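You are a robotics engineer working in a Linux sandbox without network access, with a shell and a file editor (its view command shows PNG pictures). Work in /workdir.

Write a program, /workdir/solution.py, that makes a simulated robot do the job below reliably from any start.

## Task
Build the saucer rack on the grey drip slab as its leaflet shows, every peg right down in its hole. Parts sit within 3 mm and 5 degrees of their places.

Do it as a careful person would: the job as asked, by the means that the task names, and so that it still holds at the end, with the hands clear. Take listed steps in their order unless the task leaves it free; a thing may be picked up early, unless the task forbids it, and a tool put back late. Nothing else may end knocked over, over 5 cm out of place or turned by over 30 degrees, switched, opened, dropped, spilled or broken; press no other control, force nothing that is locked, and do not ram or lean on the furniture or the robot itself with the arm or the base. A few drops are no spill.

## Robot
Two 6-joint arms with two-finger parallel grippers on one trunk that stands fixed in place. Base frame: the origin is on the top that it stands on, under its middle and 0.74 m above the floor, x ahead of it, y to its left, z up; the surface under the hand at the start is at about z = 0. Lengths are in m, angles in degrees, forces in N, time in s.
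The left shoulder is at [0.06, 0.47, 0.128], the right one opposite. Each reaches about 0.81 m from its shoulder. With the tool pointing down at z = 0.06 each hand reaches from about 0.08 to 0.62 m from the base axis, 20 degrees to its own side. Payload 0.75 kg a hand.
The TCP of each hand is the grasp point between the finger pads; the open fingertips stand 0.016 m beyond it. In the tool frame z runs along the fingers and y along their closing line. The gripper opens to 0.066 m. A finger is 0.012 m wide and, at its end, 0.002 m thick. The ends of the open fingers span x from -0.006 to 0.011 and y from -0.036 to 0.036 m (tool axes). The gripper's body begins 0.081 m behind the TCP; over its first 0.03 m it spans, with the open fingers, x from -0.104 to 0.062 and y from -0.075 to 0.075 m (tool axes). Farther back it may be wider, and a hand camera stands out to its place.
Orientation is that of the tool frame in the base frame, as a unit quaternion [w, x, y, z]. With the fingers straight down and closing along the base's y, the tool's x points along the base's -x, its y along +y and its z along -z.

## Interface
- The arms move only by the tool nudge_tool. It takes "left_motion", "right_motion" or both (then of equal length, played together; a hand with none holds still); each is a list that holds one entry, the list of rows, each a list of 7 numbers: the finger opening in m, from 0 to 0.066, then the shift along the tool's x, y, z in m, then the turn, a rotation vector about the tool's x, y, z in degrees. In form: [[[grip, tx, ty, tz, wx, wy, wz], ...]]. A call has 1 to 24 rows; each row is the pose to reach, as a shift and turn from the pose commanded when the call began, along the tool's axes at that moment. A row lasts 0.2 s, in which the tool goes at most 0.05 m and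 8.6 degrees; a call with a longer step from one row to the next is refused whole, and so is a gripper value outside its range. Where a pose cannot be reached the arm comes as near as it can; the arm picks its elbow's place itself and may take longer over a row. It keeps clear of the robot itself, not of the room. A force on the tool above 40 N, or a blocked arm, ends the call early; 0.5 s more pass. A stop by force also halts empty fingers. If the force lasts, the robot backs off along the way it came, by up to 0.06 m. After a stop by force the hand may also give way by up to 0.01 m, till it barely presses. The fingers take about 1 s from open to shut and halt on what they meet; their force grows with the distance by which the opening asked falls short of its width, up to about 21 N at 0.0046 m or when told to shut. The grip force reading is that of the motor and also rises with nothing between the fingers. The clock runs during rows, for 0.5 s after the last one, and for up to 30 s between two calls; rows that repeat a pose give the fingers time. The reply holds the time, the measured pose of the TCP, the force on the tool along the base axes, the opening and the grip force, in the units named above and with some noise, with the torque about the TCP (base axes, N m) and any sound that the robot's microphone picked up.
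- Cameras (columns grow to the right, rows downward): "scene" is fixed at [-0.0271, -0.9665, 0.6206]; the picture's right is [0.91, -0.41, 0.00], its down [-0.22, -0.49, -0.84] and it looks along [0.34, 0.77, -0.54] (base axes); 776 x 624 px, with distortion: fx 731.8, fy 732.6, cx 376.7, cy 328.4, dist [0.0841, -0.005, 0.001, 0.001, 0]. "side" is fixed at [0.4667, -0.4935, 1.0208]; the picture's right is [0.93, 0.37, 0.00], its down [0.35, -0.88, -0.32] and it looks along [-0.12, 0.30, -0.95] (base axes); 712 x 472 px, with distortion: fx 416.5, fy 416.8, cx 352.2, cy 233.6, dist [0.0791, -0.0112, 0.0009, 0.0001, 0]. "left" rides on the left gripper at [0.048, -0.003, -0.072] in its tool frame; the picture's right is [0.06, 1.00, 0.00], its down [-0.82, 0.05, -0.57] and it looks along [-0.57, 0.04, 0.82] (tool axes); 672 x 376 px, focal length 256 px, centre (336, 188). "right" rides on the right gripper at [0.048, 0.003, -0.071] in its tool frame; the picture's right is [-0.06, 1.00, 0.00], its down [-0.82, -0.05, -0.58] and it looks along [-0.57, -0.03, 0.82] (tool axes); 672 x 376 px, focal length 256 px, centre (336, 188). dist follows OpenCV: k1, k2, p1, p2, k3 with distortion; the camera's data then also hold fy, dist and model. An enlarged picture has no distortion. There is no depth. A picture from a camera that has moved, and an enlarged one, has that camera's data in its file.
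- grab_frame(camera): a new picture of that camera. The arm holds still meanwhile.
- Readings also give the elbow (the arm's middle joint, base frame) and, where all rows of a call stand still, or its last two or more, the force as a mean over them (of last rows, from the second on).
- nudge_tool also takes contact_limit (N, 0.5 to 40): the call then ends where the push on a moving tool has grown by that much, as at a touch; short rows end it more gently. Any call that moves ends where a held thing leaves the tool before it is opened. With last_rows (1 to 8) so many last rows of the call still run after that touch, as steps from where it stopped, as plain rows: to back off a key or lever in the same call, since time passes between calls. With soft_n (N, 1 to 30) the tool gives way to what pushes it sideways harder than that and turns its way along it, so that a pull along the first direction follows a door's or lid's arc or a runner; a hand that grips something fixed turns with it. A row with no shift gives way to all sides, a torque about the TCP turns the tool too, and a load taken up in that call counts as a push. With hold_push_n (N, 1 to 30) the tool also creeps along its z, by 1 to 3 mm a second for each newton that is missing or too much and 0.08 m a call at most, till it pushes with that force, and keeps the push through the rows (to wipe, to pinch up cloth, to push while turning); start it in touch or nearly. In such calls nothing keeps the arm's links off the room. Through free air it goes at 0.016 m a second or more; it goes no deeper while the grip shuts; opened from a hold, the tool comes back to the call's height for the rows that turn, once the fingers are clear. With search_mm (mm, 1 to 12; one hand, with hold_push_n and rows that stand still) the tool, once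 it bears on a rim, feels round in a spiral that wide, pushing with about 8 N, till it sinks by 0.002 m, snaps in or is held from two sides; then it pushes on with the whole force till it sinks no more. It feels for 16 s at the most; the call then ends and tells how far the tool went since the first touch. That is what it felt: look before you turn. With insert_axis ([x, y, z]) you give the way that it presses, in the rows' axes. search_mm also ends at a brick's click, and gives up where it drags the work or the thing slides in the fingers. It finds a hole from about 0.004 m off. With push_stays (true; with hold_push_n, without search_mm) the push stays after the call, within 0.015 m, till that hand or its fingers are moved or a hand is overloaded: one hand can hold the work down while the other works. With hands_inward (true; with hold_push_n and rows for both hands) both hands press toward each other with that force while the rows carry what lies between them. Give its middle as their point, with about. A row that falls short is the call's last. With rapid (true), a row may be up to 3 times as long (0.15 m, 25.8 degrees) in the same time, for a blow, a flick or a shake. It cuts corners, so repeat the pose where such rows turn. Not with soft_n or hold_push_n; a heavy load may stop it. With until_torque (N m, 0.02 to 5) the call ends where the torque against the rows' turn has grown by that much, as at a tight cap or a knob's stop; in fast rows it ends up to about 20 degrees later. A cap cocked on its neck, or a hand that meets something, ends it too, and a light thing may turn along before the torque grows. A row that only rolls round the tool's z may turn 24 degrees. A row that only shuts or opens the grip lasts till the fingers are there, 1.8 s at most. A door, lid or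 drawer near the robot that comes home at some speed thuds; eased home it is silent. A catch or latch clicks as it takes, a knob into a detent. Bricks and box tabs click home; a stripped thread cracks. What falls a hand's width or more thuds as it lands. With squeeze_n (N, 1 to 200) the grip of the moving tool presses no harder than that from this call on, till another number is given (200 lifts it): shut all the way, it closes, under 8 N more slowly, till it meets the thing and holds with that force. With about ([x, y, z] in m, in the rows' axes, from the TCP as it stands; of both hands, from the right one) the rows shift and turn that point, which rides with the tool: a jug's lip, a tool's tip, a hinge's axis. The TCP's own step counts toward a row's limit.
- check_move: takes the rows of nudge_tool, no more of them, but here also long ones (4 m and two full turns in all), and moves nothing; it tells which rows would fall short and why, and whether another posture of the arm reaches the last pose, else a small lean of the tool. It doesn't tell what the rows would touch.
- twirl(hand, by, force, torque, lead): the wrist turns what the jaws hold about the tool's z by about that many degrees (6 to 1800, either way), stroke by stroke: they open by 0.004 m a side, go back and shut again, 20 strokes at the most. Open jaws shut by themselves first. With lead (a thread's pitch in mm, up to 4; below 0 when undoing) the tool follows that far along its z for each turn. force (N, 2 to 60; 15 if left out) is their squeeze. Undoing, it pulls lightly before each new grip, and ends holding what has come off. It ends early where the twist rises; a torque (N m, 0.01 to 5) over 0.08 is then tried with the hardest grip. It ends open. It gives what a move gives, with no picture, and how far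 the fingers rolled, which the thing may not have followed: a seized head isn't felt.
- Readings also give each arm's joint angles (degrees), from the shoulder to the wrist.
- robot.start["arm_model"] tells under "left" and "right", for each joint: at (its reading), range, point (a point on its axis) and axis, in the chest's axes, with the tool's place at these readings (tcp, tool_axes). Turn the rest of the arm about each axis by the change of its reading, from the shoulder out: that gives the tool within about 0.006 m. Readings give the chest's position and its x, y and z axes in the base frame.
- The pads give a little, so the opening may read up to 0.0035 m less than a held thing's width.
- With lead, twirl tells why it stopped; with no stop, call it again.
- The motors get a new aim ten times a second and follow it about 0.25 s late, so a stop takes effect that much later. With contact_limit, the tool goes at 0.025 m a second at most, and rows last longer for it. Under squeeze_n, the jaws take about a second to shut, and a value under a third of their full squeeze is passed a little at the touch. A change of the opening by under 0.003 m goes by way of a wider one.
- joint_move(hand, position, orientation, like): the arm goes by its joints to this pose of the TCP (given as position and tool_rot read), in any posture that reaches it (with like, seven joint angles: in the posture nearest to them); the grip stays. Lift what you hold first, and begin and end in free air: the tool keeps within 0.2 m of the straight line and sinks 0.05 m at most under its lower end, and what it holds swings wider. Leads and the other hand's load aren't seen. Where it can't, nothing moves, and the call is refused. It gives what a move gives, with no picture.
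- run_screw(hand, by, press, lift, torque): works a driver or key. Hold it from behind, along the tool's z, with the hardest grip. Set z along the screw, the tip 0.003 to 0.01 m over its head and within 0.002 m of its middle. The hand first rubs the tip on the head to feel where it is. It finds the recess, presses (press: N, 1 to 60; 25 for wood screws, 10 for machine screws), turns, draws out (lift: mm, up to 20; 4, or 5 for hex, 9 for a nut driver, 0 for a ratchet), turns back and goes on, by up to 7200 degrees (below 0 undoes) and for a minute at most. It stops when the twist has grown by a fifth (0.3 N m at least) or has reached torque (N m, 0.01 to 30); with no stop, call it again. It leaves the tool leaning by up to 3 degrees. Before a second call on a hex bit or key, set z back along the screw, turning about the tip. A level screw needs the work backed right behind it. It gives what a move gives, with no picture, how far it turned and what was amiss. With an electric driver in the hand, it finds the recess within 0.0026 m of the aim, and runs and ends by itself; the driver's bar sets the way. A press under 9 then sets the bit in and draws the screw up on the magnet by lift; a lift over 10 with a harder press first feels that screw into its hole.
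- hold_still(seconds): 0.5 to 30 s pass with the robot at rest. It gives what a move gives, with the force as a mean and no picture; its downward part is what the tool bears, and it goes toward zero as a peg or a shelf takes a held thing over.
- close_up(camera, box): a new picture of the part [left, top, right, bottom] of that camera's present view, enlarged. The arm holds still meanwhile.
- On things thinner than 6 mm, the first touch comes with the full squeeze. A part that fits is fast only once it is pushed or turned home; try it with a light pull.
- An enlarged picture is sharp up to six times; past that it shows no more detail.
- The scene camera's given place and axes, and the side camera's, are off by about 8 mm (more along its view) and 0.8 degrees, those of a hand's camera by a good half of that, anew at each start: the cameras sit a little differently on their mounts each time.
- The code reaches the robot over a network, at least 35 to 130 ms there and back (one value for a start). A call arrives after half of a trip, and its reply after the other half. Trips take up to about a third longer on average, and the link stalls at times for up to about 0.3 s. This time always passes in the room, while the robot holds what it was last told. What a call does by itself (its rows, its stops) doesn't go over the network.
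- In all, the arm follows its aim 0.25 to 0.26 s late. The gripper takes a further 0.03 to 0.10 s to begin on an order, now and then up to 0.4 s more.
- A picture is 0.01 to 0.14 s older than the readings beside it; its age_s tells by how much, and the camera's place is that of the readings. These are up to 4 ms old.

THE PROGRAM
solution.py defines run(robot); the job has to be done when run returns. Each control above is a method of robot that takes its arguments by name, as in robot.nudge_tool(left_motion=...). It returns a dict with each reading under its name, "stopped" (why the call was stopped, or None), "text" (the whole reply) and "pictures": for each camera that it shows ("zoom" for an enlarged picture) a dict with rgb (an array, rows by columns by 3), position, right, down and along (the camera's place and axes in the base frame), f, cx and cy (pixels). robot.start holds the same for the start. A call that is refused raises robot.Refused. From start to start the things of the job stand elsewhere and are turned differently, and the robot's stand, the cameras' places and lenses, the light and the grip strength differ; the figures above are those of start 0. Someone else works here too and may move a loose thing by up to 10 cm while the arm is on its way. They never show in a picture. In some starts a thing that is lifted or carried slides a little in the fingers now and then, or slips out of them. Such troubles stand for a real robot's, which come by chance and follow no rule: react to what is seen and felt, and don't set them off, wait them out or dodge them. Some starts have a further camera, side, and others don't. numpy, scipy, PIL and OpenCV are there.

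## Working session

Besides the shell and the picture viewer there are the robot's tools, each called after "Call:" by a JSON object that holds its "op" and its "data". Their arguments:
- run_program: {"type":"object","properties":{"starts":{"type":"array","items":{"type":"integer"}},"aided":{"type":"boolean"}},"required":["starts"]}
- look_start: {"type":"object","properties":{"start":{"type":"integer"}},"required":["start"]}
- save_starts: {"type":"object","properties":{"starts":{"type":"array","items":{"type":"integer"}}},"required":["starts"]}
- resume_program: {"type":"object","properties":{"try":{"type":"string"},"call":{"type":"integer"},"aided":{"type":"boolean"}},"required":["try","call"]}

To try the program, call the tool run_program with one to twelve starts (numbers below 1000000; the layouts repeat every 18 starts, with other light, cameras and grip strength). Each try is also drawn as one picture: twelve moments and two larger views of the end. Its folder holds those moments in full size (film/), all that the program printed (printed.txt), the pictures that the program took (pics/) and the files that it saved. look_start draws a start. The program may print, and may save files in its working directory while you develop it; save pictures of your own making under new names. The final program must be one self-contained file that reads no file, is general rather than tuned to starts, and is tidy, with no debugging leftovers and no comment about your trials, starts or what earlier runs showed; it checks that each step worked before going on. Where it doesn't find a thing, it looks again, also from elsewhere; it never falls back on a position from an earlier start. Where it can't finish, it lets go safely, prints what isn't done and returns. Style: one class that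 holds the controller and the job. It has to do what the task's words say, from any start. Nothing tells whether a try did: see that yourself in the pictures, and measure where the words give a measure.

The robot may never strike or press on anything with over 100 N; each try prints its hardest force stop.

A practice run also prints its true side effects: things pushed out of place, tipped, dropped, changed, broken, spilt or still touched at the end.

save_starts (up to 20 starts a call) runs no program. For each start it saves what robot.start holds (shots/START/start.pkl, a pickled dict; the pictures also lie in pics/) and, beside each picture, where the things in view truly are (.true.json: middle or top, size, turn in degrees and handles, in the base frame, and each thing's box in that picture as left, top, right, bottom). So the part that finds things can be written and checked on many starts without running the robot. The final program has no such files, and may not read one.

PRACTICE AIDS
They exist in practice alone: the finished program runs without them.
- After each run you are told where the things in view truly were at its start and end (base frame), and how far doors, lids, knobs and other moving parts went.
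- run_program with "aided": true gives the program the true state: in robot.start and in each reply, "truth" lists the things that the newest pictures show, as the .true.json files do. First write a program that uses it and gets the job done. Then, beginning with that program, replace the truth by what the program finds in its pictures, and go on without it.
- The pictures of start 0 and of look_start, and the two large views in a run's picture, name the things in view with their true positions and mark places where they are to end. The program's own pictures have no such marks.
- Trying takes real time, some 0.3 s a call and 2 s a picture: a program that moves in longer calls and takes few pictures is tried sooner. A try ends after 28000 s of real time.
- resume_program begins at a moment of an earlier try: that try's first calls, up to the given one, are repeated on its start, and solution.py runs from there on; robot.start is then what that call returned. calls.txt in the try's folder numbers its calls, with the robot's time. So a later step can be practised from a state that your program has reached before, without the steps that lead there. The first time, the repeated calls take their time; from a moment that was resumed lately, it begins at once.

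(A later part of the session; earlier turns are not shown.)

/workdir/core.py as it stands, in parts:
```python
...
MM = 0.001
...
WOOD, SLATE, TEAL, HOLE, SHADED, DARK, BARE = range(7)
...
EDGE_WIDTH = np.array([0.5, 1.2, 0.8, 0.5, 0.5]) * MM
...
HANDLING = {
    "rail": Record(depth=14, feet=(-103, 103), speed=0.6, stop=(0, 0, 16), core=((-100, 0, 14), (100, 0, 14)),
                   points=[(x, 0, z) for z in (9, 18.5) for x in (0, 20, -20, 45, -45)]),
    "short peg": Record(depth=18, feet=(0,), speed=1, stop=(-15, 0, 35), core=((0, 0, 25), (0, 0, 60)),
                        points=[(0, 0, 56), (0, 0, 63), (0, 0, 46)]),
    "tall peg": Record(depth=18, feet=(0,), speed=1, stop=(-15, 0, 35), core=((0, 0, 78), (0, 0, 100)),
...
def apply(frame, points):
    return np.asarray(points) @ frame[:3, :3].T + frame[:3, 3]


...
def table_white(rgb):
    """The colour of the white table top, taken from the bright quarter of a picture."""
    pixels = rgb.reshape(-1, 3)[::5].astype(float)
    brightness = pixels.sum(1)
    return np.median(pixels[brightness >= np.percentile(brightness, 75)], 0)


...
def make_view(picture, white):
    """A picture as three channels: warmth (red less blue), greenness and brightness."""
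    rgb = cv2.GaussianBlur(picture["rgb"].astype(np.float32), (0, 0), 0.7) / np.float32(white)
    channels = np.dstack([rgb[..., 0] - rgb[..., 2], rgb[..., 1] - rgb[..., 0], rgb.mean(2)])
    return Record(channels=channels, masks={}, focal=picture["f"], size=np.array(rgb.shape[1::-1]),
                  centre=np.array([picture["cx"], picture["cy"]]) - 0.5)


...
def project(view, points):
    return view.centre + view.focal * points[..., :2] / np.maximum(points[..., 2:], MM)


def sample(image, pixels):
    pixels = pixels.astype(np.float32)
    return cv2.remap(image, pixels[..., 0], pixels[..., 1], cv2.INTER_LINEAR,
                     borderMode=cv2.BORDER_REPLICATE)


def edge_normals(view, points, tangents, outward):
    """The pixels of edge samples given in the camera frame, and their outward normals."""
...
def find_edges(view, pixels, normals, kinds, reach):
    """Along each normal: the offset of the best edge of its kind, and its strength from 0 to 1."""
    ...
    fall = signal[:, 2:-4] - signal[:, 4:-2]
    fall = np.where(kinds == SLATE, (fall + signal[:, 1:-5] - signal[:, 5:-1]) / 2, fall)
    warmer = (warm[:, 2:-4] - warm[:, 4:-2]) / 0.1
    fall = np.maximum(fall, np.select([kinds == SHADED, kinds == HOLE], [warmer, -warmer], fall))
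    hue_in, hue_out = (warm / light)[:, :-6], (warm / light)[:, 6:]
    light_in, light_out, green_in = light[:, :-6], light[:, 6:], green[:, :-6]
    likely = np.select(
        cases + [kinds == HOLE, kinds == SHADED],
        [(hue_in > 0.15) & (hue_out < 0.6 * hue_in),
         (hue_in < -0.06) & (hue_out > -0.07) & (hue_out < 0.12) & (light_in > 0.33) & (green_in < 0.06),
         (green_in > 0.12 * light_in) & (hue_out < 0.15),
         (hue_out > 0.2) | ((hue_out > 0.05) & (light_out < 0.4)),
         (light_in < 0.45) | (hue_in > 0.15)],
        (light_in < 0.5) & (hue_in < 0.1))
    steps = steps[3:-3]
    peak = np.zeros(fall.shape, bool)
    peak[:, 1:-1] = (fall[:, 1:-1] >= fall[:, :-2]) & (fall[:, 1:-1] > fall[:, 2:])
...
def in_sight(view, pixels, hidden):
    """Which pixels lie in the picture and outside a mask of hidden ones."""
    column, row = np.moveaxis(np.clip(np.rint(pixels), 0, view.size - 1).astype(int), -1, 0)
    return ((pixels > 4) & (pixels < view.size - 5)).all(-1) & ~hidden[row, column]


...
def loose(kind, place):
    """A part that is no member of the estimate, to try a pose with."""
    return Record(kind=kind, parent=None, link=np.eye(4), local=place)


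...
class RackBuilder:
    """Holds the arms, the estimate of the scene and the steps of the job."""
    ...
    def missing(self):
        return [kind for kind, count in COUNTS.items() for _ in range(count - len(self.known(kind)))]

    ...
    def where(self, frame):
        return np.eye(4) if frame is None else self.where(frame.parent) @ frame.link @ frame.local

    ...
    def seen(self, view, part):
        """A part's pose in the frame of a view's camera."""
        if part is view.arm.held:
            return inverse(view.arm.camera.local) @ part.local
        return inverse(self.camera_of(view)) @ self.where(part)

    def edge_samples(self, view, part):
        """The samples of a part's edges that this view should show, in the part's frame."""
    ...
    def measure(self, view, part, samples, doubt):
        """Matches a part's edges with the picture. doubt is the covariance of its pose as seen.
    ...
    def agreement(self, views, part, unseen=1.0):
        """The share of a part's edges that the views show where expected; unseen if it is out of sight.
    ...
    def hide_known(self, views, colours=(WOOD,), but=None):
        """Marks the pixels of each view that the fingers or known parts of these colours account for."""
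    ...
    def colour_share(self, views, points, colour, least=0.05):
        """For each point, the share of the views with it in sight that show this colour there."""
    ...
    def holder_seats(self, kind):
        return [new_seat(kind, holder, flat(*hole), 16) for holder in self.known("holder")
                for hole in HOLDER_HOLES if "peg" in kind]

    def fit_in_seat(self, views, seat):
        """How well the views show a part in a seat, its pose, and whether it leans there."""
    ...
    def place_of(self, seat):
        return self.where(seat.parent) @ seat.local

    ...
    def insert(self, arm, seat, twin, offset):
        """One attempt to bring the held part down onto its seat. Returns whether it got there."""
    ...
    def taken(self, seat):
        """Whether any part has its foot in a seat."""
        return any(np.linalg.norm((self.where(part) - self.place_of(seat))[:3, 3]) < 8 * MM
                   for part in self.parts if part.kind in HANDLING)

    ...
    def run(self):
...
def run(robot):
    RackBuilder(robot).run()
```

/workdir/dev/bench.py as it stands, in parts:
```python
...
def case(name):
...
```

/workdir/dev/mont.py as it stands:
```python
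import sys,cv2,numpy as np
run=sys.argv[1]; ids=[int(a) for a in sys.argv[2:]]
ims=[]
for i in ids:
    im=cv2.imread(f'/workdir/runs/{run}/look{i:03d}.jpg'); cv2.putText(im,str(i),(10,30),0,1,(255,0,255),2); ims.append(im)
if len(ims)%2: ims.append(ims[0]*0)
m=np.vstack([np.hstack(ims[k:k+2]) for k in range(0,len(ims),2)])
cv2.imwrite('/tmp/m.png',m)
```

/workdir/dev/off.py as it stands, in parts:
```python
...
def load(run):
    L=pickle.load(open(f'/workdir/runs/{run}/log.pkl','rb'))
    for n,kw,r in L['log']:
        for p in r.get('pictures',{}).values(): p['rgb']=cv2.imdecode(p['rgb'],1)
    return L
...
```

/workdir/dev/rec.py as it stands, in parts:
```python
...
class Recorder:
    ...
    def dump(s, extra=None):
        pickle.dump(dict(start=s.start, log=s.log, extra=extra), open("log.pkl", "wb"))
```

```bash
cd /workdir; sed -n 664,765p runs/018_start166/trace.txt | cut -c1-220
```

```text
 679.8 c438      look175  HELD 0.73/124 d[-0.1 -0.0 -0.0 -0.0 0.1 -0.0] sd[0.4 0.2 0.2 0.1 0.4 0.7]
 679.8 c438       slip gain 0.0 [0.0 0.0 -0.0 0.0 0.0 0.0] 
 679.8 c439      look176 zoom HELD 0.91/176 d[0.1 -0.0 0.0 -0.0 -0.1 -0.0] sd[0.3 0.1 0.2 0.1 0.2 0.7]
 682.9 c440      go z105 err [0.6 0.7 -0.0] [0.2 -0.2 -0.0] F [0.3 0.2 1.5] gap 8.5
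 684.5 c441      go z105 err [-0.3 0.5 -0.5] [-0.0 0.2 0.4] F [1.2 4.4 -0.9] gap 8.5
 686.1 c442      go z105 err [-0.7 -1.7 -0.5] [-0.4 0.2 0.1] F [1.1 2.2 -0.9] gap 8.5
 687.6 c443      go z105 err [-0.4 -0.5 -0.5] [-0.1 0.1 0.1] F [-1.2 -0.8 1.2] gap 8.5
 689.2 c444      go z105 err [-0.2 -1.0 -0.5] [-0.2 0.0 0.2] F [1.3 1.2 0.0] gap 8.5
 690.8 c445      go z105 err [0.1 -1.5 -0.7] [-0.3 0.0 -0.1] F [-0.7 -2.3 0.3] gap 8.5
 692.3 c446      go z105 err [-0.1 -1.0 -0.8] [-0.2 0.0 -0.1] F [-0.1 0.4 -0.7] gap 8.5
 694.3 c447      PUSH z96 err [0.4 0.3 0.9] [-0.2 0.0 0.1] F [0.9 -0.1 1.0] gap 8.5
 694.3 c448      look177  HELD 0.74/103 d[-0.2 -0.0 -0.0 -0.0 0.2 -0.0] sd[0.5 0.2 0.2 0.1 0.4 0.7]; slab#5 0.44/90 d[-0.1 0.4 0.0]; tall peg#14 0.33/15 d[0.5 0.2 0.0]; tall peg#15 0.30/20 d[0.2 0.2 0.0]; tall peg#26 0.0
 694.3 c448       slip gain 1.2 [-0.0 0.0 -0.0 0.0 2.0 0.0] 
 694.3 c449      look178 zoom HELD 0.84/147 d[-0.2 0.0 0.0 0.0 0.1 0.0] sd[0.4 0.1 0.2 0.1 0.3 0.7]; tall peg#15 0.44/27 d[0.1 0.0 0.1]
 697.4 c450      PUSH z81 err [0.5 0.8 2.5] [-0.1 0.0 -0.3] F [-1.1 0.7 4.4] gap 8.5
 697.4 c451      look179  HELD 0.79/86 d[-0.3 -0.2 -0.0 -0.1 0.3 -0.0] sd[0.6 0.2 0.2 0.1 0.4 0.8]; slab#5 0.44/86 d[-0.1 -0.1 -0.2]; tall peg#26 0.38/24 d[0.1 -0.0 -0.0]
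 697.4 c451       slip gain 0.3 [-0.0 0.0 -0.0 0.0 1.0 0.0] 
 697.4 c452      look180 zoom HELD 0.80/123 d[-0.1 0.1 0.0 0.0 0.0 0.0] sd[0.5 0.1 0.2 0.1 0.4 0.8]
 697.4 c452    insert True [-0.2 -0.3] feet [-0.2 0.2 -0.4]
 700.2 c453      PUSH z84 err [0.5 0.8 -0.5] [0.0 0.2 -0.4] F [1.2 3.0 -0.8] gap 8.5
 701.7 c454      grip 0.022 gap 22.6 0.1
 703.7 c455      go z129 err [0.1 -1.0 -3.6] [-0.3 0.1 -0.2] F [0.5 0.1 -2.8] gap 22.6
 703.7 c456      look181  tall peg#25 0.00/71 d[-0.0 0.2 -0.2]
 703.7 c456    FORGET tall peg#25 [245.6 -81.0 12.0]
 703.7 c456    !! place the tall peg is not where it should be
 703.7 c456  PRINT Setback: the tall peg is not where it should be.
 703.7 c456  RECOVER real 906
 705.8 c457  RECOVER real 907
 709.8 c459  SEARCH real 910
 711.8 c460      grip 0.066 gap 66.0 0.1
 715.1 c461      travel right [240.0 -210.0 310.0] err [-1.8 0.1 3.9] gap 66.0
 718.2 c463      travel right [220.0 -50.0 280.0] err [0.3 1.4 -2.1] gap 66.0
 721.5 c465      travel right [330.0 -40.0 270.0] err [-0.2 -0.2 -1.4] gap 66.0
 724.5 c467      travel right [280.0 -150.0 270.0] err [0.4 0.1 2.1] gap 66.0
 727.6 c469      travel right [220.0 -300.0 280.0] err [-1.6 -1.6 2.0] gap 66.0
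 732.3 c471      travel right [380.0 -140.0 270.0] err [3.1 0.4 -2.2] gap 66.0
 735.1 c473      travel right [380.0 -300.0 300.0] err [-2.3 1.1 0.4] gap 66.0
 738.2 c475      travel right [420.0 -480.0 300.0] err [-0.4 -2.4 -2.2] gap 66.0
 742.9 c477      travel right [270.0 -330.0 300.0] err [-0.0 -1.5 2.5] gap 66.0
 747.6 c479      travel right [270.0 -470.0 300.0] err [-1.6 0.8 1.1] gap 66.0
 751.1 c481      travel right [170.0 -220.0 300.0] err [1.3 -1.0 -6.2] gap 66.0
 751.1 c482    CASE 2 11 ['tall peg']
 751.1 c482      look182  
 751.1 c482      look183  
 751.1 c482      look184  
 751.1 c482      look185  
 751.1 c482      look186  
 751.1 c482      look187  
 751.1 c482      look188  
 751.1 c482      look189  
 751.1 c482      look190  
 751.1 c482      look191  
 751.1 c482      look192  
 751.1 c482     try tall peg 0.17 [533.4 -225.5 85.1 -16.8 -124.4 -114.2]
 751.1 c482     try tall peg 0.40 [554.4 -87.8 60.6 15.2 120.1 -118.2]
 751.1 c482     try tall peg 0.45 [481.7 -95.4 130.3 110.1 100.1 39.6]
 751.1 c482     try tall peg 0.35 [594.3 -83.2 -1.6 4.4 -41.9 11.8]
 751.1 c482     try tall peg 0.36 [565.6 -299.5 72.7 -10.5 -119.8 -114.6]
 751.1 c482     try tall peg 0.24 [552.2 -194.1 85.8 12.9 128.7 -107.4]
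 751.1 c482     try tall peg 0.39 [594.6 -302.3 22.3 -65.5 2.1 166.4]
 751.1 c482     try tall peg 0.44 [495.1 -296.6 130.1 -85.7 114.8 -36.3]
 751.1 c482     try tall peg 0.38 [550.4 -196.9 40.4 59.3 62.9 -71.3]
 751.1 c482     try tall peg 0.26 [554.1 -303.7 52.2 -65.7 -70.2 -66.8]
 764.5 c483      travel right [270.0 -240.0 270.0] err [0.3 1.4 3.5] gap 66.0
 769.2 c485      travel right [160.0 -100.0 280.0] err [1.9 0.5 -4.4] gap 66.0
 772.1 c487      travel right [280.0 0.0 260.0] err [-3.4 1.7 2.6] gap 66.0
 775.1 c489      travel right [380.0 -80.0 260.0] err [1.3 0.7 -6.8] gap 66.0
 778.2 c491      travel right [400.0 -220.0 270.0] err [-1.4 2.5 1.1] gap 66.0
 783.3 c493      travel right [430.0 -360.0 290.0] err [-1.2 -1.5 -0.9] gap 66.0
 786.4 c495      travel right [360.0 -500.0 290.0] err [-1.1 0.2 -0.5] gap 66.0
 789.3 c497      travel right [240.0 -550.0 300.0] err [-0.6 1.1 0.5] gap 66.0
 792.5 c499      travel right [220.0 -340.0 270.0] err [0.8 -1.7 -0.4] gap 66.0
 800.4 c502      travel right [180.0 -260.0 270.0] err [2.3 0.2 -2.5] gap 66.0
 808.1 c505      travel right [330.0 -200.0 250.0] err [-1.7 3.4 -3.2] gap 66.0
 808.1 c506    CASE 3 22 ['tall peg']
 808.1 c506      look182  
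 808.1 c506      look183  
 808.1 c506      look184  
 808.1 c506      look185  
 808.1 c506      look186  
 808.1 c506      look187  
 808.1 c506      look188  
 808.1 c506      look189  
 808.1 c506      look190  
 808.1 c506      look191  
 808.1 c506      look192  
 808.1 c506      look193  
 808.1 c506      look194  slab#5 0.39/18 d[0.1 0.2 -0.3]
 808.1 c506      look195  
 808.1 c506      look196  
 808.1 c506      look197  
 808.1 c506      look198  
 808.1 c506      look199  
 808.1 c506      look200  
 808.1 c506      look201  
 808.1 c506      look202  
 808.1 c506      look203  
 808.1 c506    NEW tall peg#27 in slab#5 [244.9 -80.7 12.0 0.0 -0.0 -89.0]
 808.1 c506      look182  
 808.1 c506      look183  
 808.1 c506      look184  
 808.1 c506      look185  
```

```bash
cd /workdir; python3 dev/mont.py 018_start166 181 179 241 242
```

```text
(no output)
```

View /tmp/m.png

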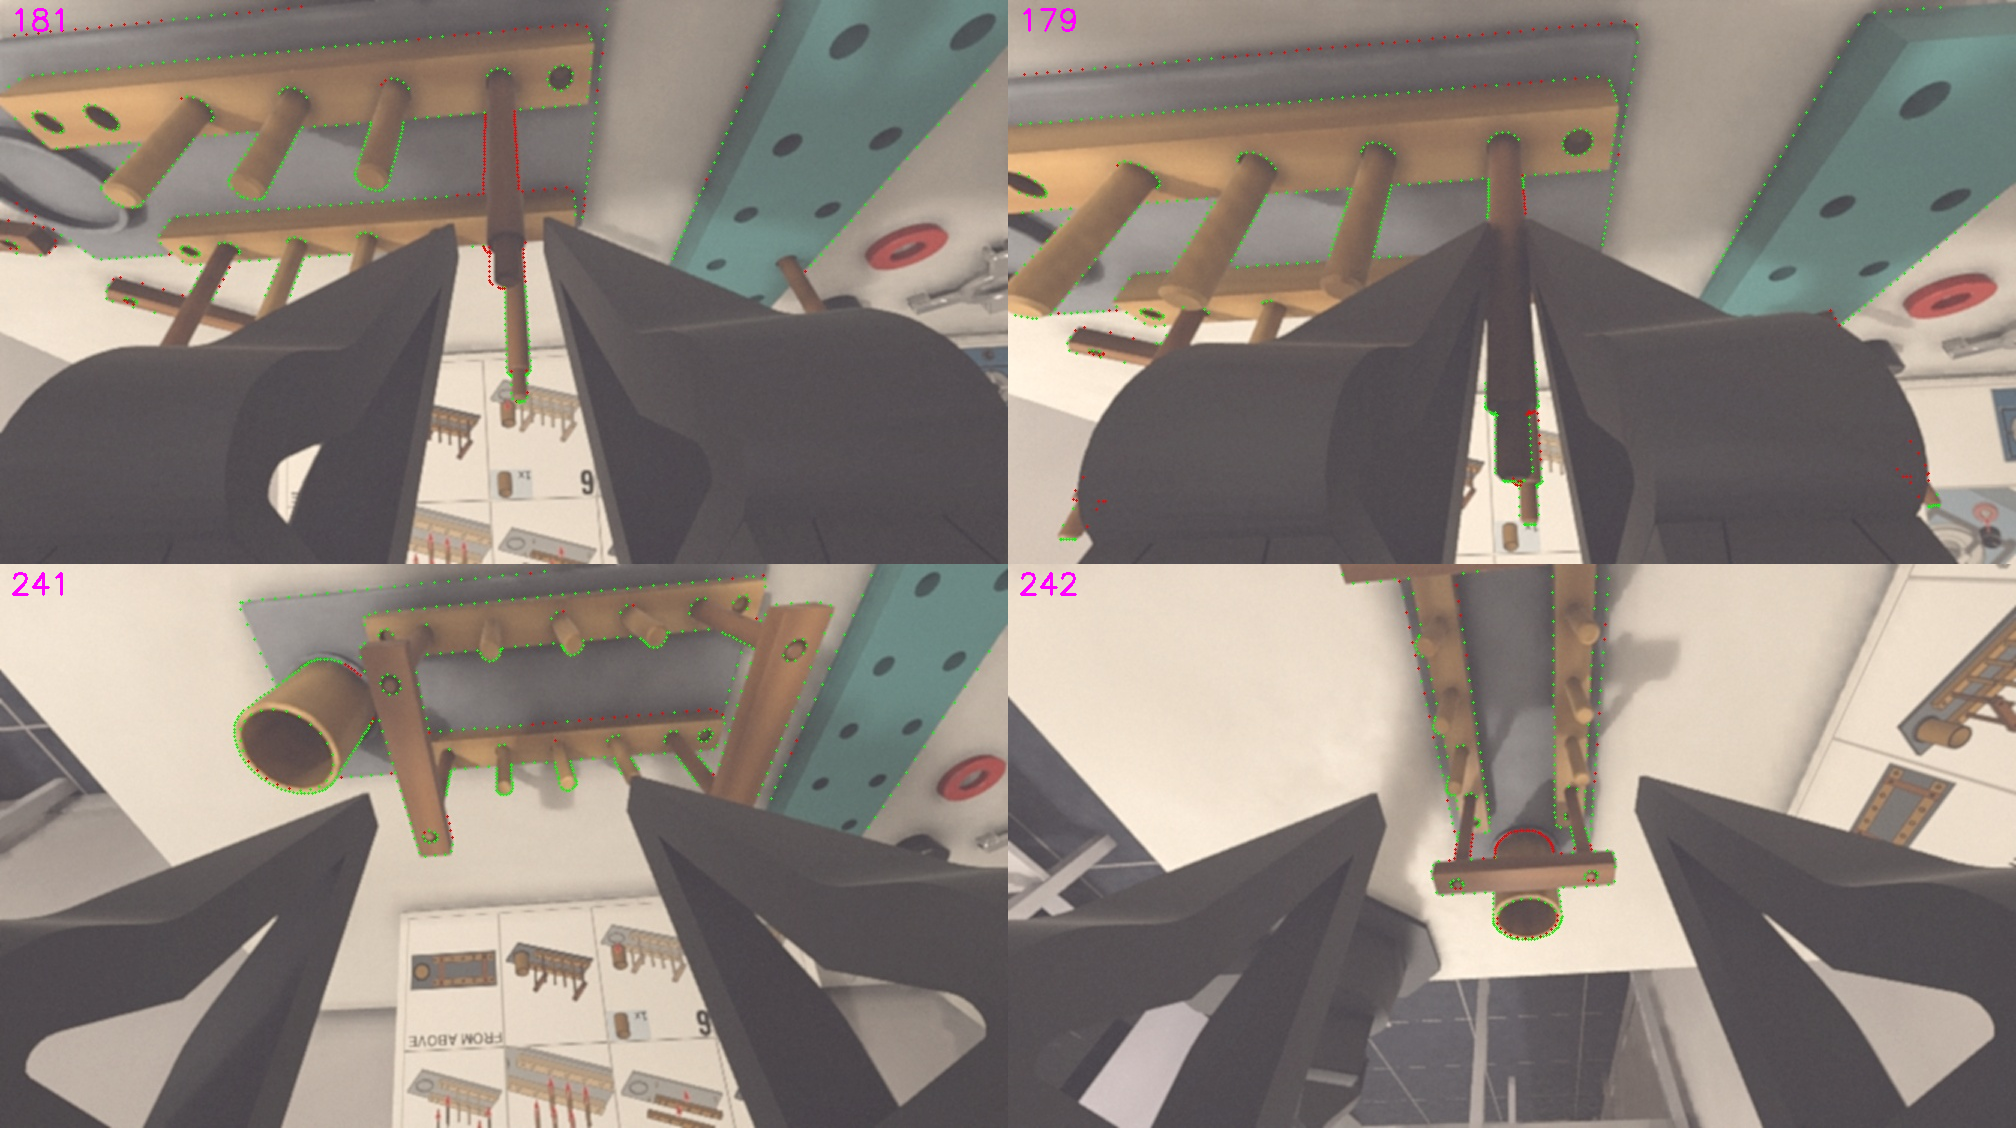

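```bash
cd /workdir; cat dev/off.py; cat > dev/dark1.py <<'E'
from bench import *
b,views,T,y0=case('018_start166:2')
seat=[s for s in b.seats if s.kind=='tall peg' and not b.taken(s)]
b.hide_known(views)
for s in seat:
    pl=b.place_of(s); print(pl[:3,3], b.fit_in_seat(views,s)[0])
    p=loose('tall peg',pl)
    core=np.linspace(*HANDLING['tall peg'].core,12)*MM
    print('share',b.colour_share(views,apply(pl,core)[None],WOOD,1).mean(),'agree',b.agreement(views,p,0))
    for v in views:
        sm=b.edge_samples(v,p)
        px=project(v,apply(b.seen(v,p),np.linspace((0,0,.03),(0,0,.1),8)))
        ins=in_sight(v,px,v.covered)
        ch=sample(v.channels,px[None])[0]
        if ins.any(): print(v.number,len(sm[0]),b.measure(v,p,sm,np.zeros((6,6)))[2].mean().round(2) if len(sm[0])>5 else None,'hue',(ch[ins,0]/ch[ins,2]).round(2),'light',ch[ins,2].round(2), 'green',ch[ins,1].round(3)[-1])
E
cd dev; OMP_NUM_THREADS=1 python3 dark1.py
```

```text
import sys; sys.path.insert(0,'/workdir')
import pickle, numpy as np, cv2, time, json, glob
from core import *
np.set_printoptions(precision=2,suppress=True,linewidth=220)
def load(run):
    L=pickle.load(open(f'/workdir/runs/{run}/log.pkl','rb'))
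    for n,kw,r in L['log']:
        for p in r.get('pictures',{}).values(): p['rgb']=cv2.imdecode(p['rgb'],1)
    return L
class Feed:
    """hands out recorded pictures"""
    def __init__(s,L): s.start=L['start']; s.pics=[r for n,kw,r in L['log'] if n in('grab_frame','close_up')]; s.k=0
    def grab_frame(s,**kw): s.k+=1; return s.pics[s.k-1]
    close_up=grab_frame
def truth(n):
    d={}
    for f in glob.glob(f'/workdir/shots/{n%18}/pics/*.true.json'):
        for t in json.load(open(f))['things']: d[t['name'],tuple(t['centre'])]=t
    return list(d.values())
def overlay(b,view,rgb,scale=2):
    im=cv2.resize(rgb[...,::-1],None,fx=scale,fy=scale,interpolation=cv2.INTER_CUBIC)
    im=np.clip(im*(200/np.percentile(im,90)),0,255).astype(np.uint8)
    for p in b.parts:
        s=b.edge_samples(view,p)
        if not len(s[0]): continue
        px=project(view,apply(inverse(b.camera_of(view))@b.where(p),s[0]))
        m=b.measure(view,p,s,np.zeros((6,6)))[2]
        for q,ok in zip(px,m): cv2.circle(im,tuple(int(round(v)) for v in (q+0.5)*scale-0.5),1,(0,255,0) if ok else (0,0,255),-1)
    return im
class Snaps:
    def __init__(s,run):
        s.L=load(run); s.snaps=pickle.load(open(f'/workdir/runs/{run}/snaps.pkl','rb'))
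    def get(s,n):
        """the builder before look n (from 1), its arm and the reply"""
        k,st=s.snaps[n-1]; b=RackBuilder.__new__(RackBuilder); vars(b).update(pickle.loads(st))
        name,kw,r=s.L['log'][k]
        b.robot=Record(grab_frame=lambda **kw:r,close_up=lambda **kw:r)
        arm=getattr(b,kw['camera'])
        return b,arm,kw.get('box'),list(r['pictures'].values())[0]
[ 0.24 -0.08  0.01] 0.0
share 0.5864080668086201 agree 0.6666666666666666
182 34 0.68 hue [0.32 0.36 0.38 0.4  0.4  0.4  0.39 0.42] light [0.41 0.43 0.46 0.46 0.45 0.45 0.45 0.47] green -0.141
183 45 0.58 hue [0.17 0.17 0.18 0.18 0.18 0.18 0.16 0.2 ] light [0.36 0.37 0.37 0.37 0.37 0.37 0.33 0.35] green -0.07
185 34 0.68 hue [0.24 0.25 0.28 0.3  0.34 0.37 0.36 0.4 ] light [0.35 0.36 0.36 0.38 0.41 0.42 0.43 0.45] green -0.127
186 37 0.76 hue [0.44 0.39 0.42 0.37 0.37 0.37 0.36 0.33] light [0.38 0.39 0.41 0.42 0.42 0.41 0.39 0.4 ] green -0.096
[ 0.25 -0.24  0.01] 0.0
share 0.0 agree 0.01904761904761905
182 32 0.03 hue [ 0.02  0.26  0.38  0.43  0.32  0.04 -0.12 -0.13] light [0.29 0.35 0.49 0.53 0.52 0.4  0.46 0.54] green 0.016
186 19 0.05 hue [0.42 0.5  0.54 0.53 0.53 0.48 0.4  0.24] light [0.41 0.58 0.56 0.55 0.53 0.51 0.48 0.4 ] green -0.066
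191 13 0.0 hue [0.54 0.58 0.55 0.5  0.37 0.36 0.3  0.18] light [0.58 0.55 0.51 0.45 0.37 0.35 0.34 0.34] green -0.05
192 41 0.0 hue [ 0.21  0.37  0.29 -0.03 -0.12 -0.12 -0.12 -0.12] light [0.28 0.44 0.47 0.43 0.46 0.5  0.53 0.54] green 0.017
```

```bash
cd /workdir; cat > dev/dark2.py <<'E'
from off import *
import os
rows=[]
for d in sorted(glob.glob('/workdir/runs/01[0-8]_start*')):
    fs=sorted(glob.glob(d+'/pics/*_right.png'),key=lambda f:int(os.path.basename(f).split('_')[0]))
    if len(fs)<3: continue
    rgb=cv2.imread(fs[1])[...,::-1]; w=table_white(rgb)
    out=[]
    for f in fs[1:8]:
        im=cv2.GaussianBlur(cv2.imread(f)[...,::-1].astype(np.float32),(0,0),1.5)/w
        low=im[250:].reshape(-1,3); l=low.mean(1); sel=(l>np.percentile(l,3))&(l<np.percentile(l,25))
        out.append(np.median(low[sel],0))
    k=np.median(out,0)
    rows.append((os.path.basename(d),w,k))
for n,w,k in sorted(rows,key=lambda r:r[2].mean()):
    print(n,w.round(),'finger light %.3f warm %.3f green %.3f'%(k.mean(),k[0]-k[2],k[1]-k[0]))
E
cd dev; OMP_NUM_THREADS=1 python3 dark2.py; cat replay.py
```

```text
010_start41 [157. 155. 151.] finger light 0.244 warm -0.022 green -0.009
013_start67 [179. 173. 163.] finger light 0.244 warm -0.048 green 0.003
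012_start67 [179. 173. 163.] finger light 0.244 warm -0.048 green 0.003
012_start83 [206. 189. 170.] finger light 0.248 warm -0.032 green -0.005
017_start170 [175. 163. 151.] finger light 0.251 warm -0.027 green -0.009
014_start119 [179. 172. 167.] finger light 0.251 warm -0.025 green -0.010
016_start154 [160. 152. 143.] finger light 0.252 warm -0.021 green -0.012
014_start108 [210. 202. 189.] finger light 0.259 warm -0.029 green -0.007
013_start94 [179. 175. 174.] finger light 0.260 warm -0.014 green -0.012
011_start54 [172. 159. 153.] finger light 0.261 warm -0.015 green -0.013
013_start102 [196. 182. 171.] finger light 0.261 warm -0.025 green -0.007
017_start166 [195. 179. 161.] finger light 0.262 warm -0.043 green -0.002
018_start166 [195. 179. 161.] finger light 0.262 warm -0.043 green -0.002
013_start104 [174. 167. 160.] finger light 0.264 warm -0.023 green -0.009
012_start70 [180. 173. 164.] finger light 0.264 warm -0.026 green -0.009
016_start148 [177. 173. 176.] finger light 0.266 warm -0.015 green -0.012
016_start156 [172. 161. 156.] finger light 0.268 warm -0.020 green -0.009
014_start116 [158. 153. 143.] finger light 0.269 warm -0.042 green -0.003
010_start51 [155. 150. 142.] finger light 0.272 warm -0.021 green -0.013
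014_start110 [153. 147. 141.] finger light 0.272 warm -0.024 green -0.008
011_start55 [183. 177. 170.] finger light 0.274 warm -0.021 green -0.010
017_start173 [168. 158. 153.] finger light 0.274 warm -0.035 green -0.007
011_start63 [170. 162. 153.] finger light 0.275 warm -0.038 green -0.003
016_start152 [175. 168. 159.] finger light 0.275 warm -0.033 green -0.004
016_start144 [180. 172. 164.] finger light 0.276 warm -0.032 green -0.004
014_start125 [235. 204. 180.] finger light 0.276 warm -0.029 green -0.008
016_start150 [176. 167. 156.] finger light 0.277 warm -0.043 green -0.006
017_start164 [151. 155. 153.] finger light 0.278 warm -0.034 green -0.004
017_start167 [176. 169. 157.] finger light 0.279 warm -0.041 green -0.002
016_start153 [160. 158. 156.] finger light 0.279 warm -0.030 green -0.008
013_start90 [175. 165. 156.] finger light 0.280 warm -0.033 green -0.008
010_start38 [170. 164. 157.] finger light 0.281 warm -0.031 green -0.008
015_start137 [176. 171. 165.] finger light 0.282 warm -0.021 green -0.012
017_start177 [135. 128. 116.] finger light 0.282 warm -0.044 green -0.006
018_start177 [135. 128. 116.] finger light 0.282 warm -0.044 green -0.006
011_start60 [190. 187. 188.] finger light 0.283 warm -0.015 green -0.012
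017_start174 [185. 171. 159.] finger light 0.284 warm -0.031 green -0.008
014_start123 [164. 164. 162.] finger light 0.284 warm -0.041 green -0.002
011_start58 [191. 179. 169.] finger light 0.285 warm -0.032 green -0.007
015_start143 [154. 149. 141.] finger light 0.286 warm -0.042 green -0.003
013_start101 [156. 153. 155.] finger light 0.286 warm -0.018 green -0.011
013_start107 [187. 180. 172.] finger light 0.286 warm -0.041 green -0.006
016_start161 [152. 144. 137.] finger light 0.288 warm -0.031 green -0.009
013_start106 [155. 151. 143.] finger light 0.289 warm -0.027 green -0.010
012_start71 [164. 173. 181.] finger light 0.289 warm -0.026 green -0.006
013_start97 [179. 169. 168.] finger light 0.289 warm -0.021 green -0.012
011_start62 [175. 173. 169.] finger light 0.293 warm -0.020 green -0.013
015_start140 [170. 161. 155.] finger light 0.293 warm -0.032 green -0.005
011_start66 [157. 152. 142.] finger light 0.294 warm -0.033 green -0.007
017_start176 [157. 150. 140.] finger light 0.295 warm -0.041 green -0.003
013_start100 [155. 148. 146.] finger light 0.296 warm -0.024 green -0.008
015_start134 [150. 145. 135.] finger light 0.296 warm -0.049 green -0.004
016_start147 [169. 161. 160.] finger light 0.297 warm -0.018 green -0.010
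011_start57 [160. 144. 127.] finger light 0.297 warm -0.043 green -0.007
016_start157 [165. 151. 138.] finger light 0.297 warm -0.052 green -0.001
017_start163 [143. 133. 126.] finger light 0.297 warm -0.027 green -0.010
015_start131 [147. 149. 149.] finger light 0.299 warm -0.031 green -0.010
010_start46 [163. 156. 149.] finger light 0.299 warm -0.026 green -0.009
014_start122 [158. 153. 142.] finger light 0.301 warm -0.037 green -0.009
012_start68 [150. 144. 138.] finger light 0.302 warm -0.025 green -0.013
017_start172 [161. 149. 139.] finger light 0.303 warm -0.038 green -0.007
015_start128 [159. 155. 157.] finger light 0.304 warm -0.033 green -0.008
017_start179 [153. 151. 150.] finger light 0.309 warm -0.031 green -0.009
016_start160 [196. 186. 178.] finger light 0.311 warm -0.018 green -0.012
015_start126 [156. 151. 149.] finger light 0.312 warm -0.019 green -0.013
017_start169 [150. 144. 137.] finger light 0.313 warm -0.034 green -0.009
015_start141 [161. 151. 142.] finger light 0.315 warm -0.038 green -0.010
014_start113 [127. 128. 128.] finger light 0.316 warm -0.032 green -0.012
012_start79 [146. 148. 148.] finger light 0.341 warm -0.032 green -0.012
"""replays a run with the code that made it; saves the state before each pick's first check and before each inspection"""
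import sys, pickle, importlib, numpy as np, cv2
sys.path.insert(0,'/workdir')
core=importlib.import_module(sys.argv[1]); run=sys.argv[2]
L=pickle.load(open(f'/workdir/runs/{run}/log.pkl','rb'))
class Done(Exception): pass
class Feed:
    Refused=KeyboardInterrupt
    def __init__(s): s.start=L['start']; s.k=0
    def __getattr__(s,name):
        def call(**kw):
            if s.k>=min(len(L['log']),int(sys.argv[3]) if len(sys.argv)>3 else 1e9): raise Done
            n,kw0,r=L['log'][s.k]
            if n!=name: print('diverged at',s.k,n,name); raise Done
            s.k+=1; r=dict(r); r['pictures']={c:{**p,'rgb':cv2.imdecode(p['rgb'],1)} for c,p in r['pictures'].items()}
            return r
        return call
R=Feed(); b=core.RackBuilder(R); snaps=[]; fresh=[0]
def snap(tag): snaps.append((tag,R.k,pickle.dumps({k:v for k,v in vars(b).items() if k!='robot' and not callable(v)})))
def wrap(n,pre):
    f=getattr(b,n)
    def g(*a,**k): pre(*a); return f(*a,**k)
    setattr(b,n,g)
def picked(*a): fresh[0]=1; snap('pick')
def checked(arm):
    if fresh[0]: snap('held'); fresh[0]=0
wrap('pick',picked); wrap('check_load',checked); wrap('inspect',lambda:snap('inspect')); wrap('search',lambda:snap('search'))
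try: b.run()
except Done: pass
pickle.dump(snaps,open(f'/workdir/runs/{run}/snaps.pkl','wb')); print(run,R.k,len(L['log']),len(snaps))
```

```bash
cd /workdir; cat > dev/harvest.py <<'E'
"""replays a run and stores, for each view, the edge samples of all known parts and of ghost pegs in empty seats"""
import sys, pickle, importlib, numpy as np, cv2
sys.path.insert(0,'/workdir'); sys.path.insert(0,'/workdir/dev')
core=importlib.import_module(sys.argv[1]); run=sys.argv[2]
globals().update({k:v for k,v in vars(core).items() if k[0]!='_' and k!='run'})
L=pickle.load(open(f'/workdir/runs/{run}/log.pkl','rb'))
class Done(Exception): pass
class Feed:
    Refused=KeyboardInterrupt
    def __init__(s): s.start=L['start']; s.k=0
    def __getattr__(s,name):
        def call(**kw):
            if s.k>=len(L['log']): raise Done
            n,kw0,r=L['log'][s.k]
            if n!=name: print('diverged at',s.k,n,name); raise Done
            s.k+=1; r=dict(r); r['pictures']={c:{**p,'rgb':cv2.imdecode(p['rgb'],1)} for c,p in r['pictures'].items()}
            return r
        return call
R=Feed(); b=RackBuilder(R); out={}; count=[0]
tv,ab=b.take_view,b.absorb
def take(arm,box=None):
    v=tv(arm,box); count[0]+=1; v.number=count[0]; v.png=list(L['log'][R.k-1][2]['pictures'].values())[0]; v.zoom=box; return v
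def item(v,p,tag):
    s=b.edge_samples(v,p); seen=b.seen(v,p)
    cp=None
    if p.kind in HANDLING:
        pts=apply(seen,np.linspace(*HANDLING[p.kind].core,12)*MM); px=project(v,pts); cp=px[in_sight(v,px,v.covered)&(pts[:,2]>0.03)]
    if len(s[0])<6: return []
    loc=apply(seen,s[0]); px,n=edge_normals(v,loc,s[1]@seen[:3,:3].T,s[2]@seen[:3,:3].T)
    return [dict(kind=p.kind,tag=tag,px=px,n=n,kinds=s[3],floor=np.maximum(2.0,EDGE_WIDTH[s[3]]*v.focal/loc[:,2]),core=cp,at=b.where(p)[:3,3])]
def absorb(views):
    ab(views)
    for v in views:
        items=[i for p in b.parts for i in item(v,p,'held' if p is v.arm.held else 'part')]
        if not any('peg' in k for k in b.missing()) and not (v.arm.held and 'peg' in v.arm.held.kind):
            for s in b.seats+b.holder_seats('tall peg'):
                if s.kind=='tall peg' and not b.taken(s): items+=item(v,loose(s.kind,b.place_of(s)),'ghost')
        out[v.number]=dict(pic=v.png,white=v.arm.white,items=items,zoom=v.zoom)
b.take_view,b.absorb=take,absorb
try: b.run()
except Done: pass
pickle.dump(out,open(f'/workdir/runs/{run}/harvest.pkl','wb')); print(run,R.k,len(L['log']),len(out))
E
cd dev; export OMP_NUM_THREADS=1; time (ls -d ../runs/018_start* ../runs/016_start{150,157,161,144} | xargs -n1 basename | xargs -P2 -n1 python3 harvest.py core017 2>&1 | grep -v "^The\|^Setb")
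```

```text
016_start150 500 500 200
016_start144 507 507 184
016_start157 594 594 221
016_start161 500 500 196
018_start177 592 592 215
018_start166 630 630 243
real	5m55.082s
user	11m6.683s
sys	0m2.474s
```

```bash
cd /workdir
cat > dev/dark3.py <<'E'
from off import *
H=pickle.load(open('/workdir/runs/018_start166/harvest.pkl','rb'))
for n in (181,242,243,183):
    h=H[n]; v=make_view({**h['pic'],'rgb':cv2.imdecode(h['pic']['rgb'],1)},h['white'])
    for it in h['items']:
        if it['kind']!='tall peg' or it['tag']!='part': continue
        off,st=find_edges(v,it['px'],it['n'],it['kinds'],it['floor']); ok=(st>0)&(np.abs(off+0.2)<0.75*it['floor'])
        print(n,it['at'],len(ok),ok.mean().round(2))
        if ok.mean()<0.6:
            i=sample(v.channels,(it['px']-3*it['n'])[None])[0]; o=sample(v.channels,(it['px']+3*it['n'])[None])[0]
            k=np.flatnonzero(~ok)[::max(1,(~ok).sum()//12)]
            print('   in hue',(i[k,0]/i[k,2]),'light',i[k,2],'green',i[k,1]); print('  out hue',(o[k,0]/o[k,2]),'light',o[k,2])
E
cd dev; OMP_NUM_THREADS=1 python3 dark3.py
```

```text
181 [ 0.33 -0.24  0.01] 10 0.7
181 [ 0.32 -0.08  0.01] 60 0.8
181 [ 0.25 -0.08  0.01] 71 0.0
   in hue [0.15 0.14 0.14 0.14 0.13 0.13 0.09 0.08 0.09 0.07 0.05 0.02 0.01 0.   0.05] light [0.34 0.34 0.34 0.34 0.33 0.33 0.37 0.38 0.39 0.39 0.38 0.42 0.6  0.6  0.33] green [-0.06 -0.06 -0.05 -0.06 -0.06 -0.06 -0.05 -0.04 -0.05 -0.04 -0.04 -0.02 -0.01 -0.01 -0.03]
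  out hue [ 0.02 -0.07 -0.08 -0.07 -0.06 -0.04 -0.12 -0.12 -0.1  -0.1  -0.11  0.    0.    0.    0.01] light [0.37 0.41 0.42 0.43 0.41 0.36 0.39 0.41 0.42 0.4  0.38 0.9  0.91 0.93 0.92]
242 [ 0.33 -0.24  0.01] 12 0.75
242 [ 0.25 -0.24  0.01] 13 0.23
   in hue [0.13 0.13 0.13 0.12 0.09 0.07 0.15 0.12 0.09 0.12] light [0.33 0.33 0.34 0.34 0.33 0.31 0.34 0.33 0.32 0.32] green [-0.05 -0.06 -0.06 -0.06 -0.05 -0.04 -0.06 -0.05 -0.05 -0.05]
  out hue [-0.05 -0.12 -0.12 -0.12 -0.12 -0.11 -0.01 -0.01 -0.01 -0.01] light [0.57 0.57 0.59 0.6  0.6  0.59 0.89 0.9  0.92 0.93]
243 [ 0.33 -0.24  0.01] 8 1.0
243 [ 0.32 -0.08  0.01] 16 1.0
243 [ 0.25 -0.08  0.01] 16 1.0
183 [ 0.33 -0.24  0.01] 27 0.89
183 [ 0.32 -0.08  0.01] 46 0.93
183 [0.37 0.1  0.01] 49 0.88
183 [ 0.25 -0.08  0.01] 46 0.72
```

```bash
cd /workdir; sed -n 580,590p runs/018_start166/trace.txt | cut -c1-250; cat > dev/dark5.py <<'E'
from off import *
import core, inspect as I
src=I.getsource(core.find_edges)
g=dict(vars(core)); exec(src.replace("(hue_in > 0.15) & (hue_out < 0.6 * hue_in)","(hue_in > np.clip(light_in - 0.32, 0.04, 0.15)) & (hue_out < 0.6 * hue_in)"),g); fe=g['find_edges']
H=pickle.load(open('/workdir/runs/018_start166/harvest.pkl','rb'))
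h=H[181]; v=make_view({**h['pic'],'rgb':cv2.imdecode(h['pic']['rgb'],1)},h['white'])
for it in h['items']:
    if it['kind']=='tall peg' and len(it['px'])==71:
        off,st=fe(v,it['px'],it['n'],it['kinds'],it['floor']*3); print(off.round(1)); print(st.round(1)); print(it['n'][:,0].round(1))
for f in sorted(glob.glob('/workdir/runs/*/harvest.pkl')):
    H=pickle.load(open(f,'rb')); out=[]
    for n,h in H.items():
        for it in h['items']:
            if it['kind']=='holder' and len(it['px'])>=15:
                v=make_view({**h['pic'],'rgb':cv2.imdecode(h['pic']['rgb'],1)},h['white'])
                off,st=find_edges(v,it['px'],it['n'],it['kinds'],it['floor']); ok=(st>0)&(np.abs(off+0.45)<0.75*it['floor'])
                out.append((n,len(ok),round(float(ok.mean()),2)))
    print(f,len(out),np.mean([o[2] for o in out]).round(2),[o for o in out if o[2]<0.55])
E
cd dev; OMP_NUM_THREADS=1 python3 dark5.py
```

```text
 586.3 c392      grip 0.022 gap 22.6 0.0
 588.2 c393      go z145 err [-0.7 -1.1 -1.9] [-0.5 0.5 0.3] F [0.2 0.1 -2.7] gap 22.6
 588.2 c394      look156  
 588.2 c394    plan right tall peg#13 slab#5 1.15
 588.2 c394    plan right tall peg#16 slab#5 1.14
 588.2 c394  PICK right tall peg#16 [375.3 95.9 5.8] pitch 25 [0.0 0.0 78.0] yaw 60 cost 1.1 real 769
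 592.9 c395      travel right [373.7 93.7 158.6] err [3.4 0.7 -0.5] gap 22.6
 592.9 c396      look157  holder#7 0.00/22 d[0.7 -0.8 -0.0]; tall peg#13 0.00/71 d[0.7 -0.8 0.1]; tall peg#16 0.45/102 d[0.8 -0.8 -0.0]
 592.9 c396    FORGET holder#7 [331.3 73.6 -0.1]
 592.9 c396    !! pick the holder is not where it should be
 592.9 c396  PRINT Setback: the holder is not where it should be.
[-6.5  2.   2.   1.8  1.5  1.4  1.4  1.5  1.7  1.8  1.8  1.8  1.7  1.5  1.5  1.8  1.9  2.   2.   2.   1.9  1.9  2.   2.1  2.1  2.2 -1.6 -1.6 -1.6 -1.5 -1.6 -1.8 -1.8 -1.9 -2.  -2.1 -2.1 -2.  -2.  -2.1 -2.1 -2.1 -2.1
 -2.2 -2.3 -2.4 -2.5 -2.4 -2.3 -2.4 -2.4 -2.1 -6.5 -6.5 -6.5 -6.5 -6.5 -6.5 -6.5 -6.5 -6.5 -6.5 -6.5 -6.5 -6.5 -5.5 -6.5 -5.5 -6.5 -6.5 -6. ]
[0.  0.4 0.4 0.4 0.4 0.5 0.5 0.4 0.5 0.5 0.5 0.5 0.5 0.5 0.5 0.5 0.5 0.5 0.5 0.5 0.4 0.4 0.4 0.4 0.5 0.4 0.3 0.4 0.5 0.5 0.5 0.4 0.5 0.5 0.5 0.5 0.5 0.5 0.5 0.5 0.5 0.5 0.5 0.5 0.5 0.5 0.5 0.5 0.5 0.5 0.5 0.3 0.  0.
 0.  0.  0.  0.  0.  0.  0.  0.  0.  0.  0.  0.  0.  0.  0.  0.  0. ]
[ 1.   1.   1.   1.   1.   1.   1.   1.   1.   1.   1.   1.   1.   1.   1.   1.   1.   1.   1.   1.   1.   1.   1.   1.   1.   1.  -1.  -1.  -1.  -1.  -1.  -1.  -1.  -1.  -1.  -1.  -1.  -1.  -1.  -1.  -1.  -1.  -1.
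 -1.  -1.  -1.  -1.  -1.  -1.  -1.  -1.  -1.  -0.9 -0.8 -0.7 -0.6 -0.5 -1.  -1.  -1.  -1.  -1.  -1.  -1.  -1.  -0.8 -0.6  0.1 -0.4 -0.2 -0. ]
/workdir/runs/016_start144/harvest.pkl 114 0.92 [(51, 19, 0.47)]
/workdir/runs/016_start150/harvest.pkl 99 0.97 [(52, 68, 0.46)]
/workdir/runs/016_start157/harvest.pkl 145 0.94 [(101, 67, 0.43), (102, 105, 0.46), (104, 119, 0.51), (105, 69, 0.54), (106, 132, 0.52), (107, 72, 0.53), (108, 143, 0.53)]
/workdir/runs/016_start161/harvest.pkl 97 0.85 [(34, 17, 0.41), (50, 16, 0.5), (105, 80, 0.41), (106, 83, 0.4), (107, 79, 0.37)]
/workdir/runs/018_start166/harvest.pkl 151 0.92 [(98, 78, 0.47), (99, 74, 0.45), (104, 26, 0.0), (118, 19, 0.53), (120, 17, 0.47), (157, 22, 0.0)]
/workdir/runs/018_start177/harvest.pkl 133 0.77 [(12, 24, 0.42), (14, 28, 0.29), (23, 29, 0.48), (27, 24, 0.42), (28, 24, 0.38), (29, 21, 0.38), (88, 41, 0.0), (89, 30, 0.0), (90, 32, 0.0), (92, 30, 0.03), (94, 24, 0.0), (96, 20, 0.15), (98, 27, 0.04), (102, 78, 0.5), (103, 31, 0.39), (105, 25, 0.32), (107, 23, 0.3), (109, 19, 0.32), (111, 25, 0.2), (118, 20, 0.4), (124, 22, 0.5), (132, 36, 0.44), (134, 38, 0.05), (136, 35, 0.51), (142, 38, 0.5), (144, 39, 0.54)]
```

```bash
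cd /workdir; python3 dev/mont.py 018_start166 157 104; cp /tmp/m.png /tmp/m1.png; python3 dev/mont.py 018_start177 88 98; python3 -c "
import cv2,numpy as np
cv2.imwrite('/tmp/m.png',np.vstack([cv2.imread('/tmp/m1.png'),cv2.imread('/tmp/m.png')]))"
```

```text
(no output)
```

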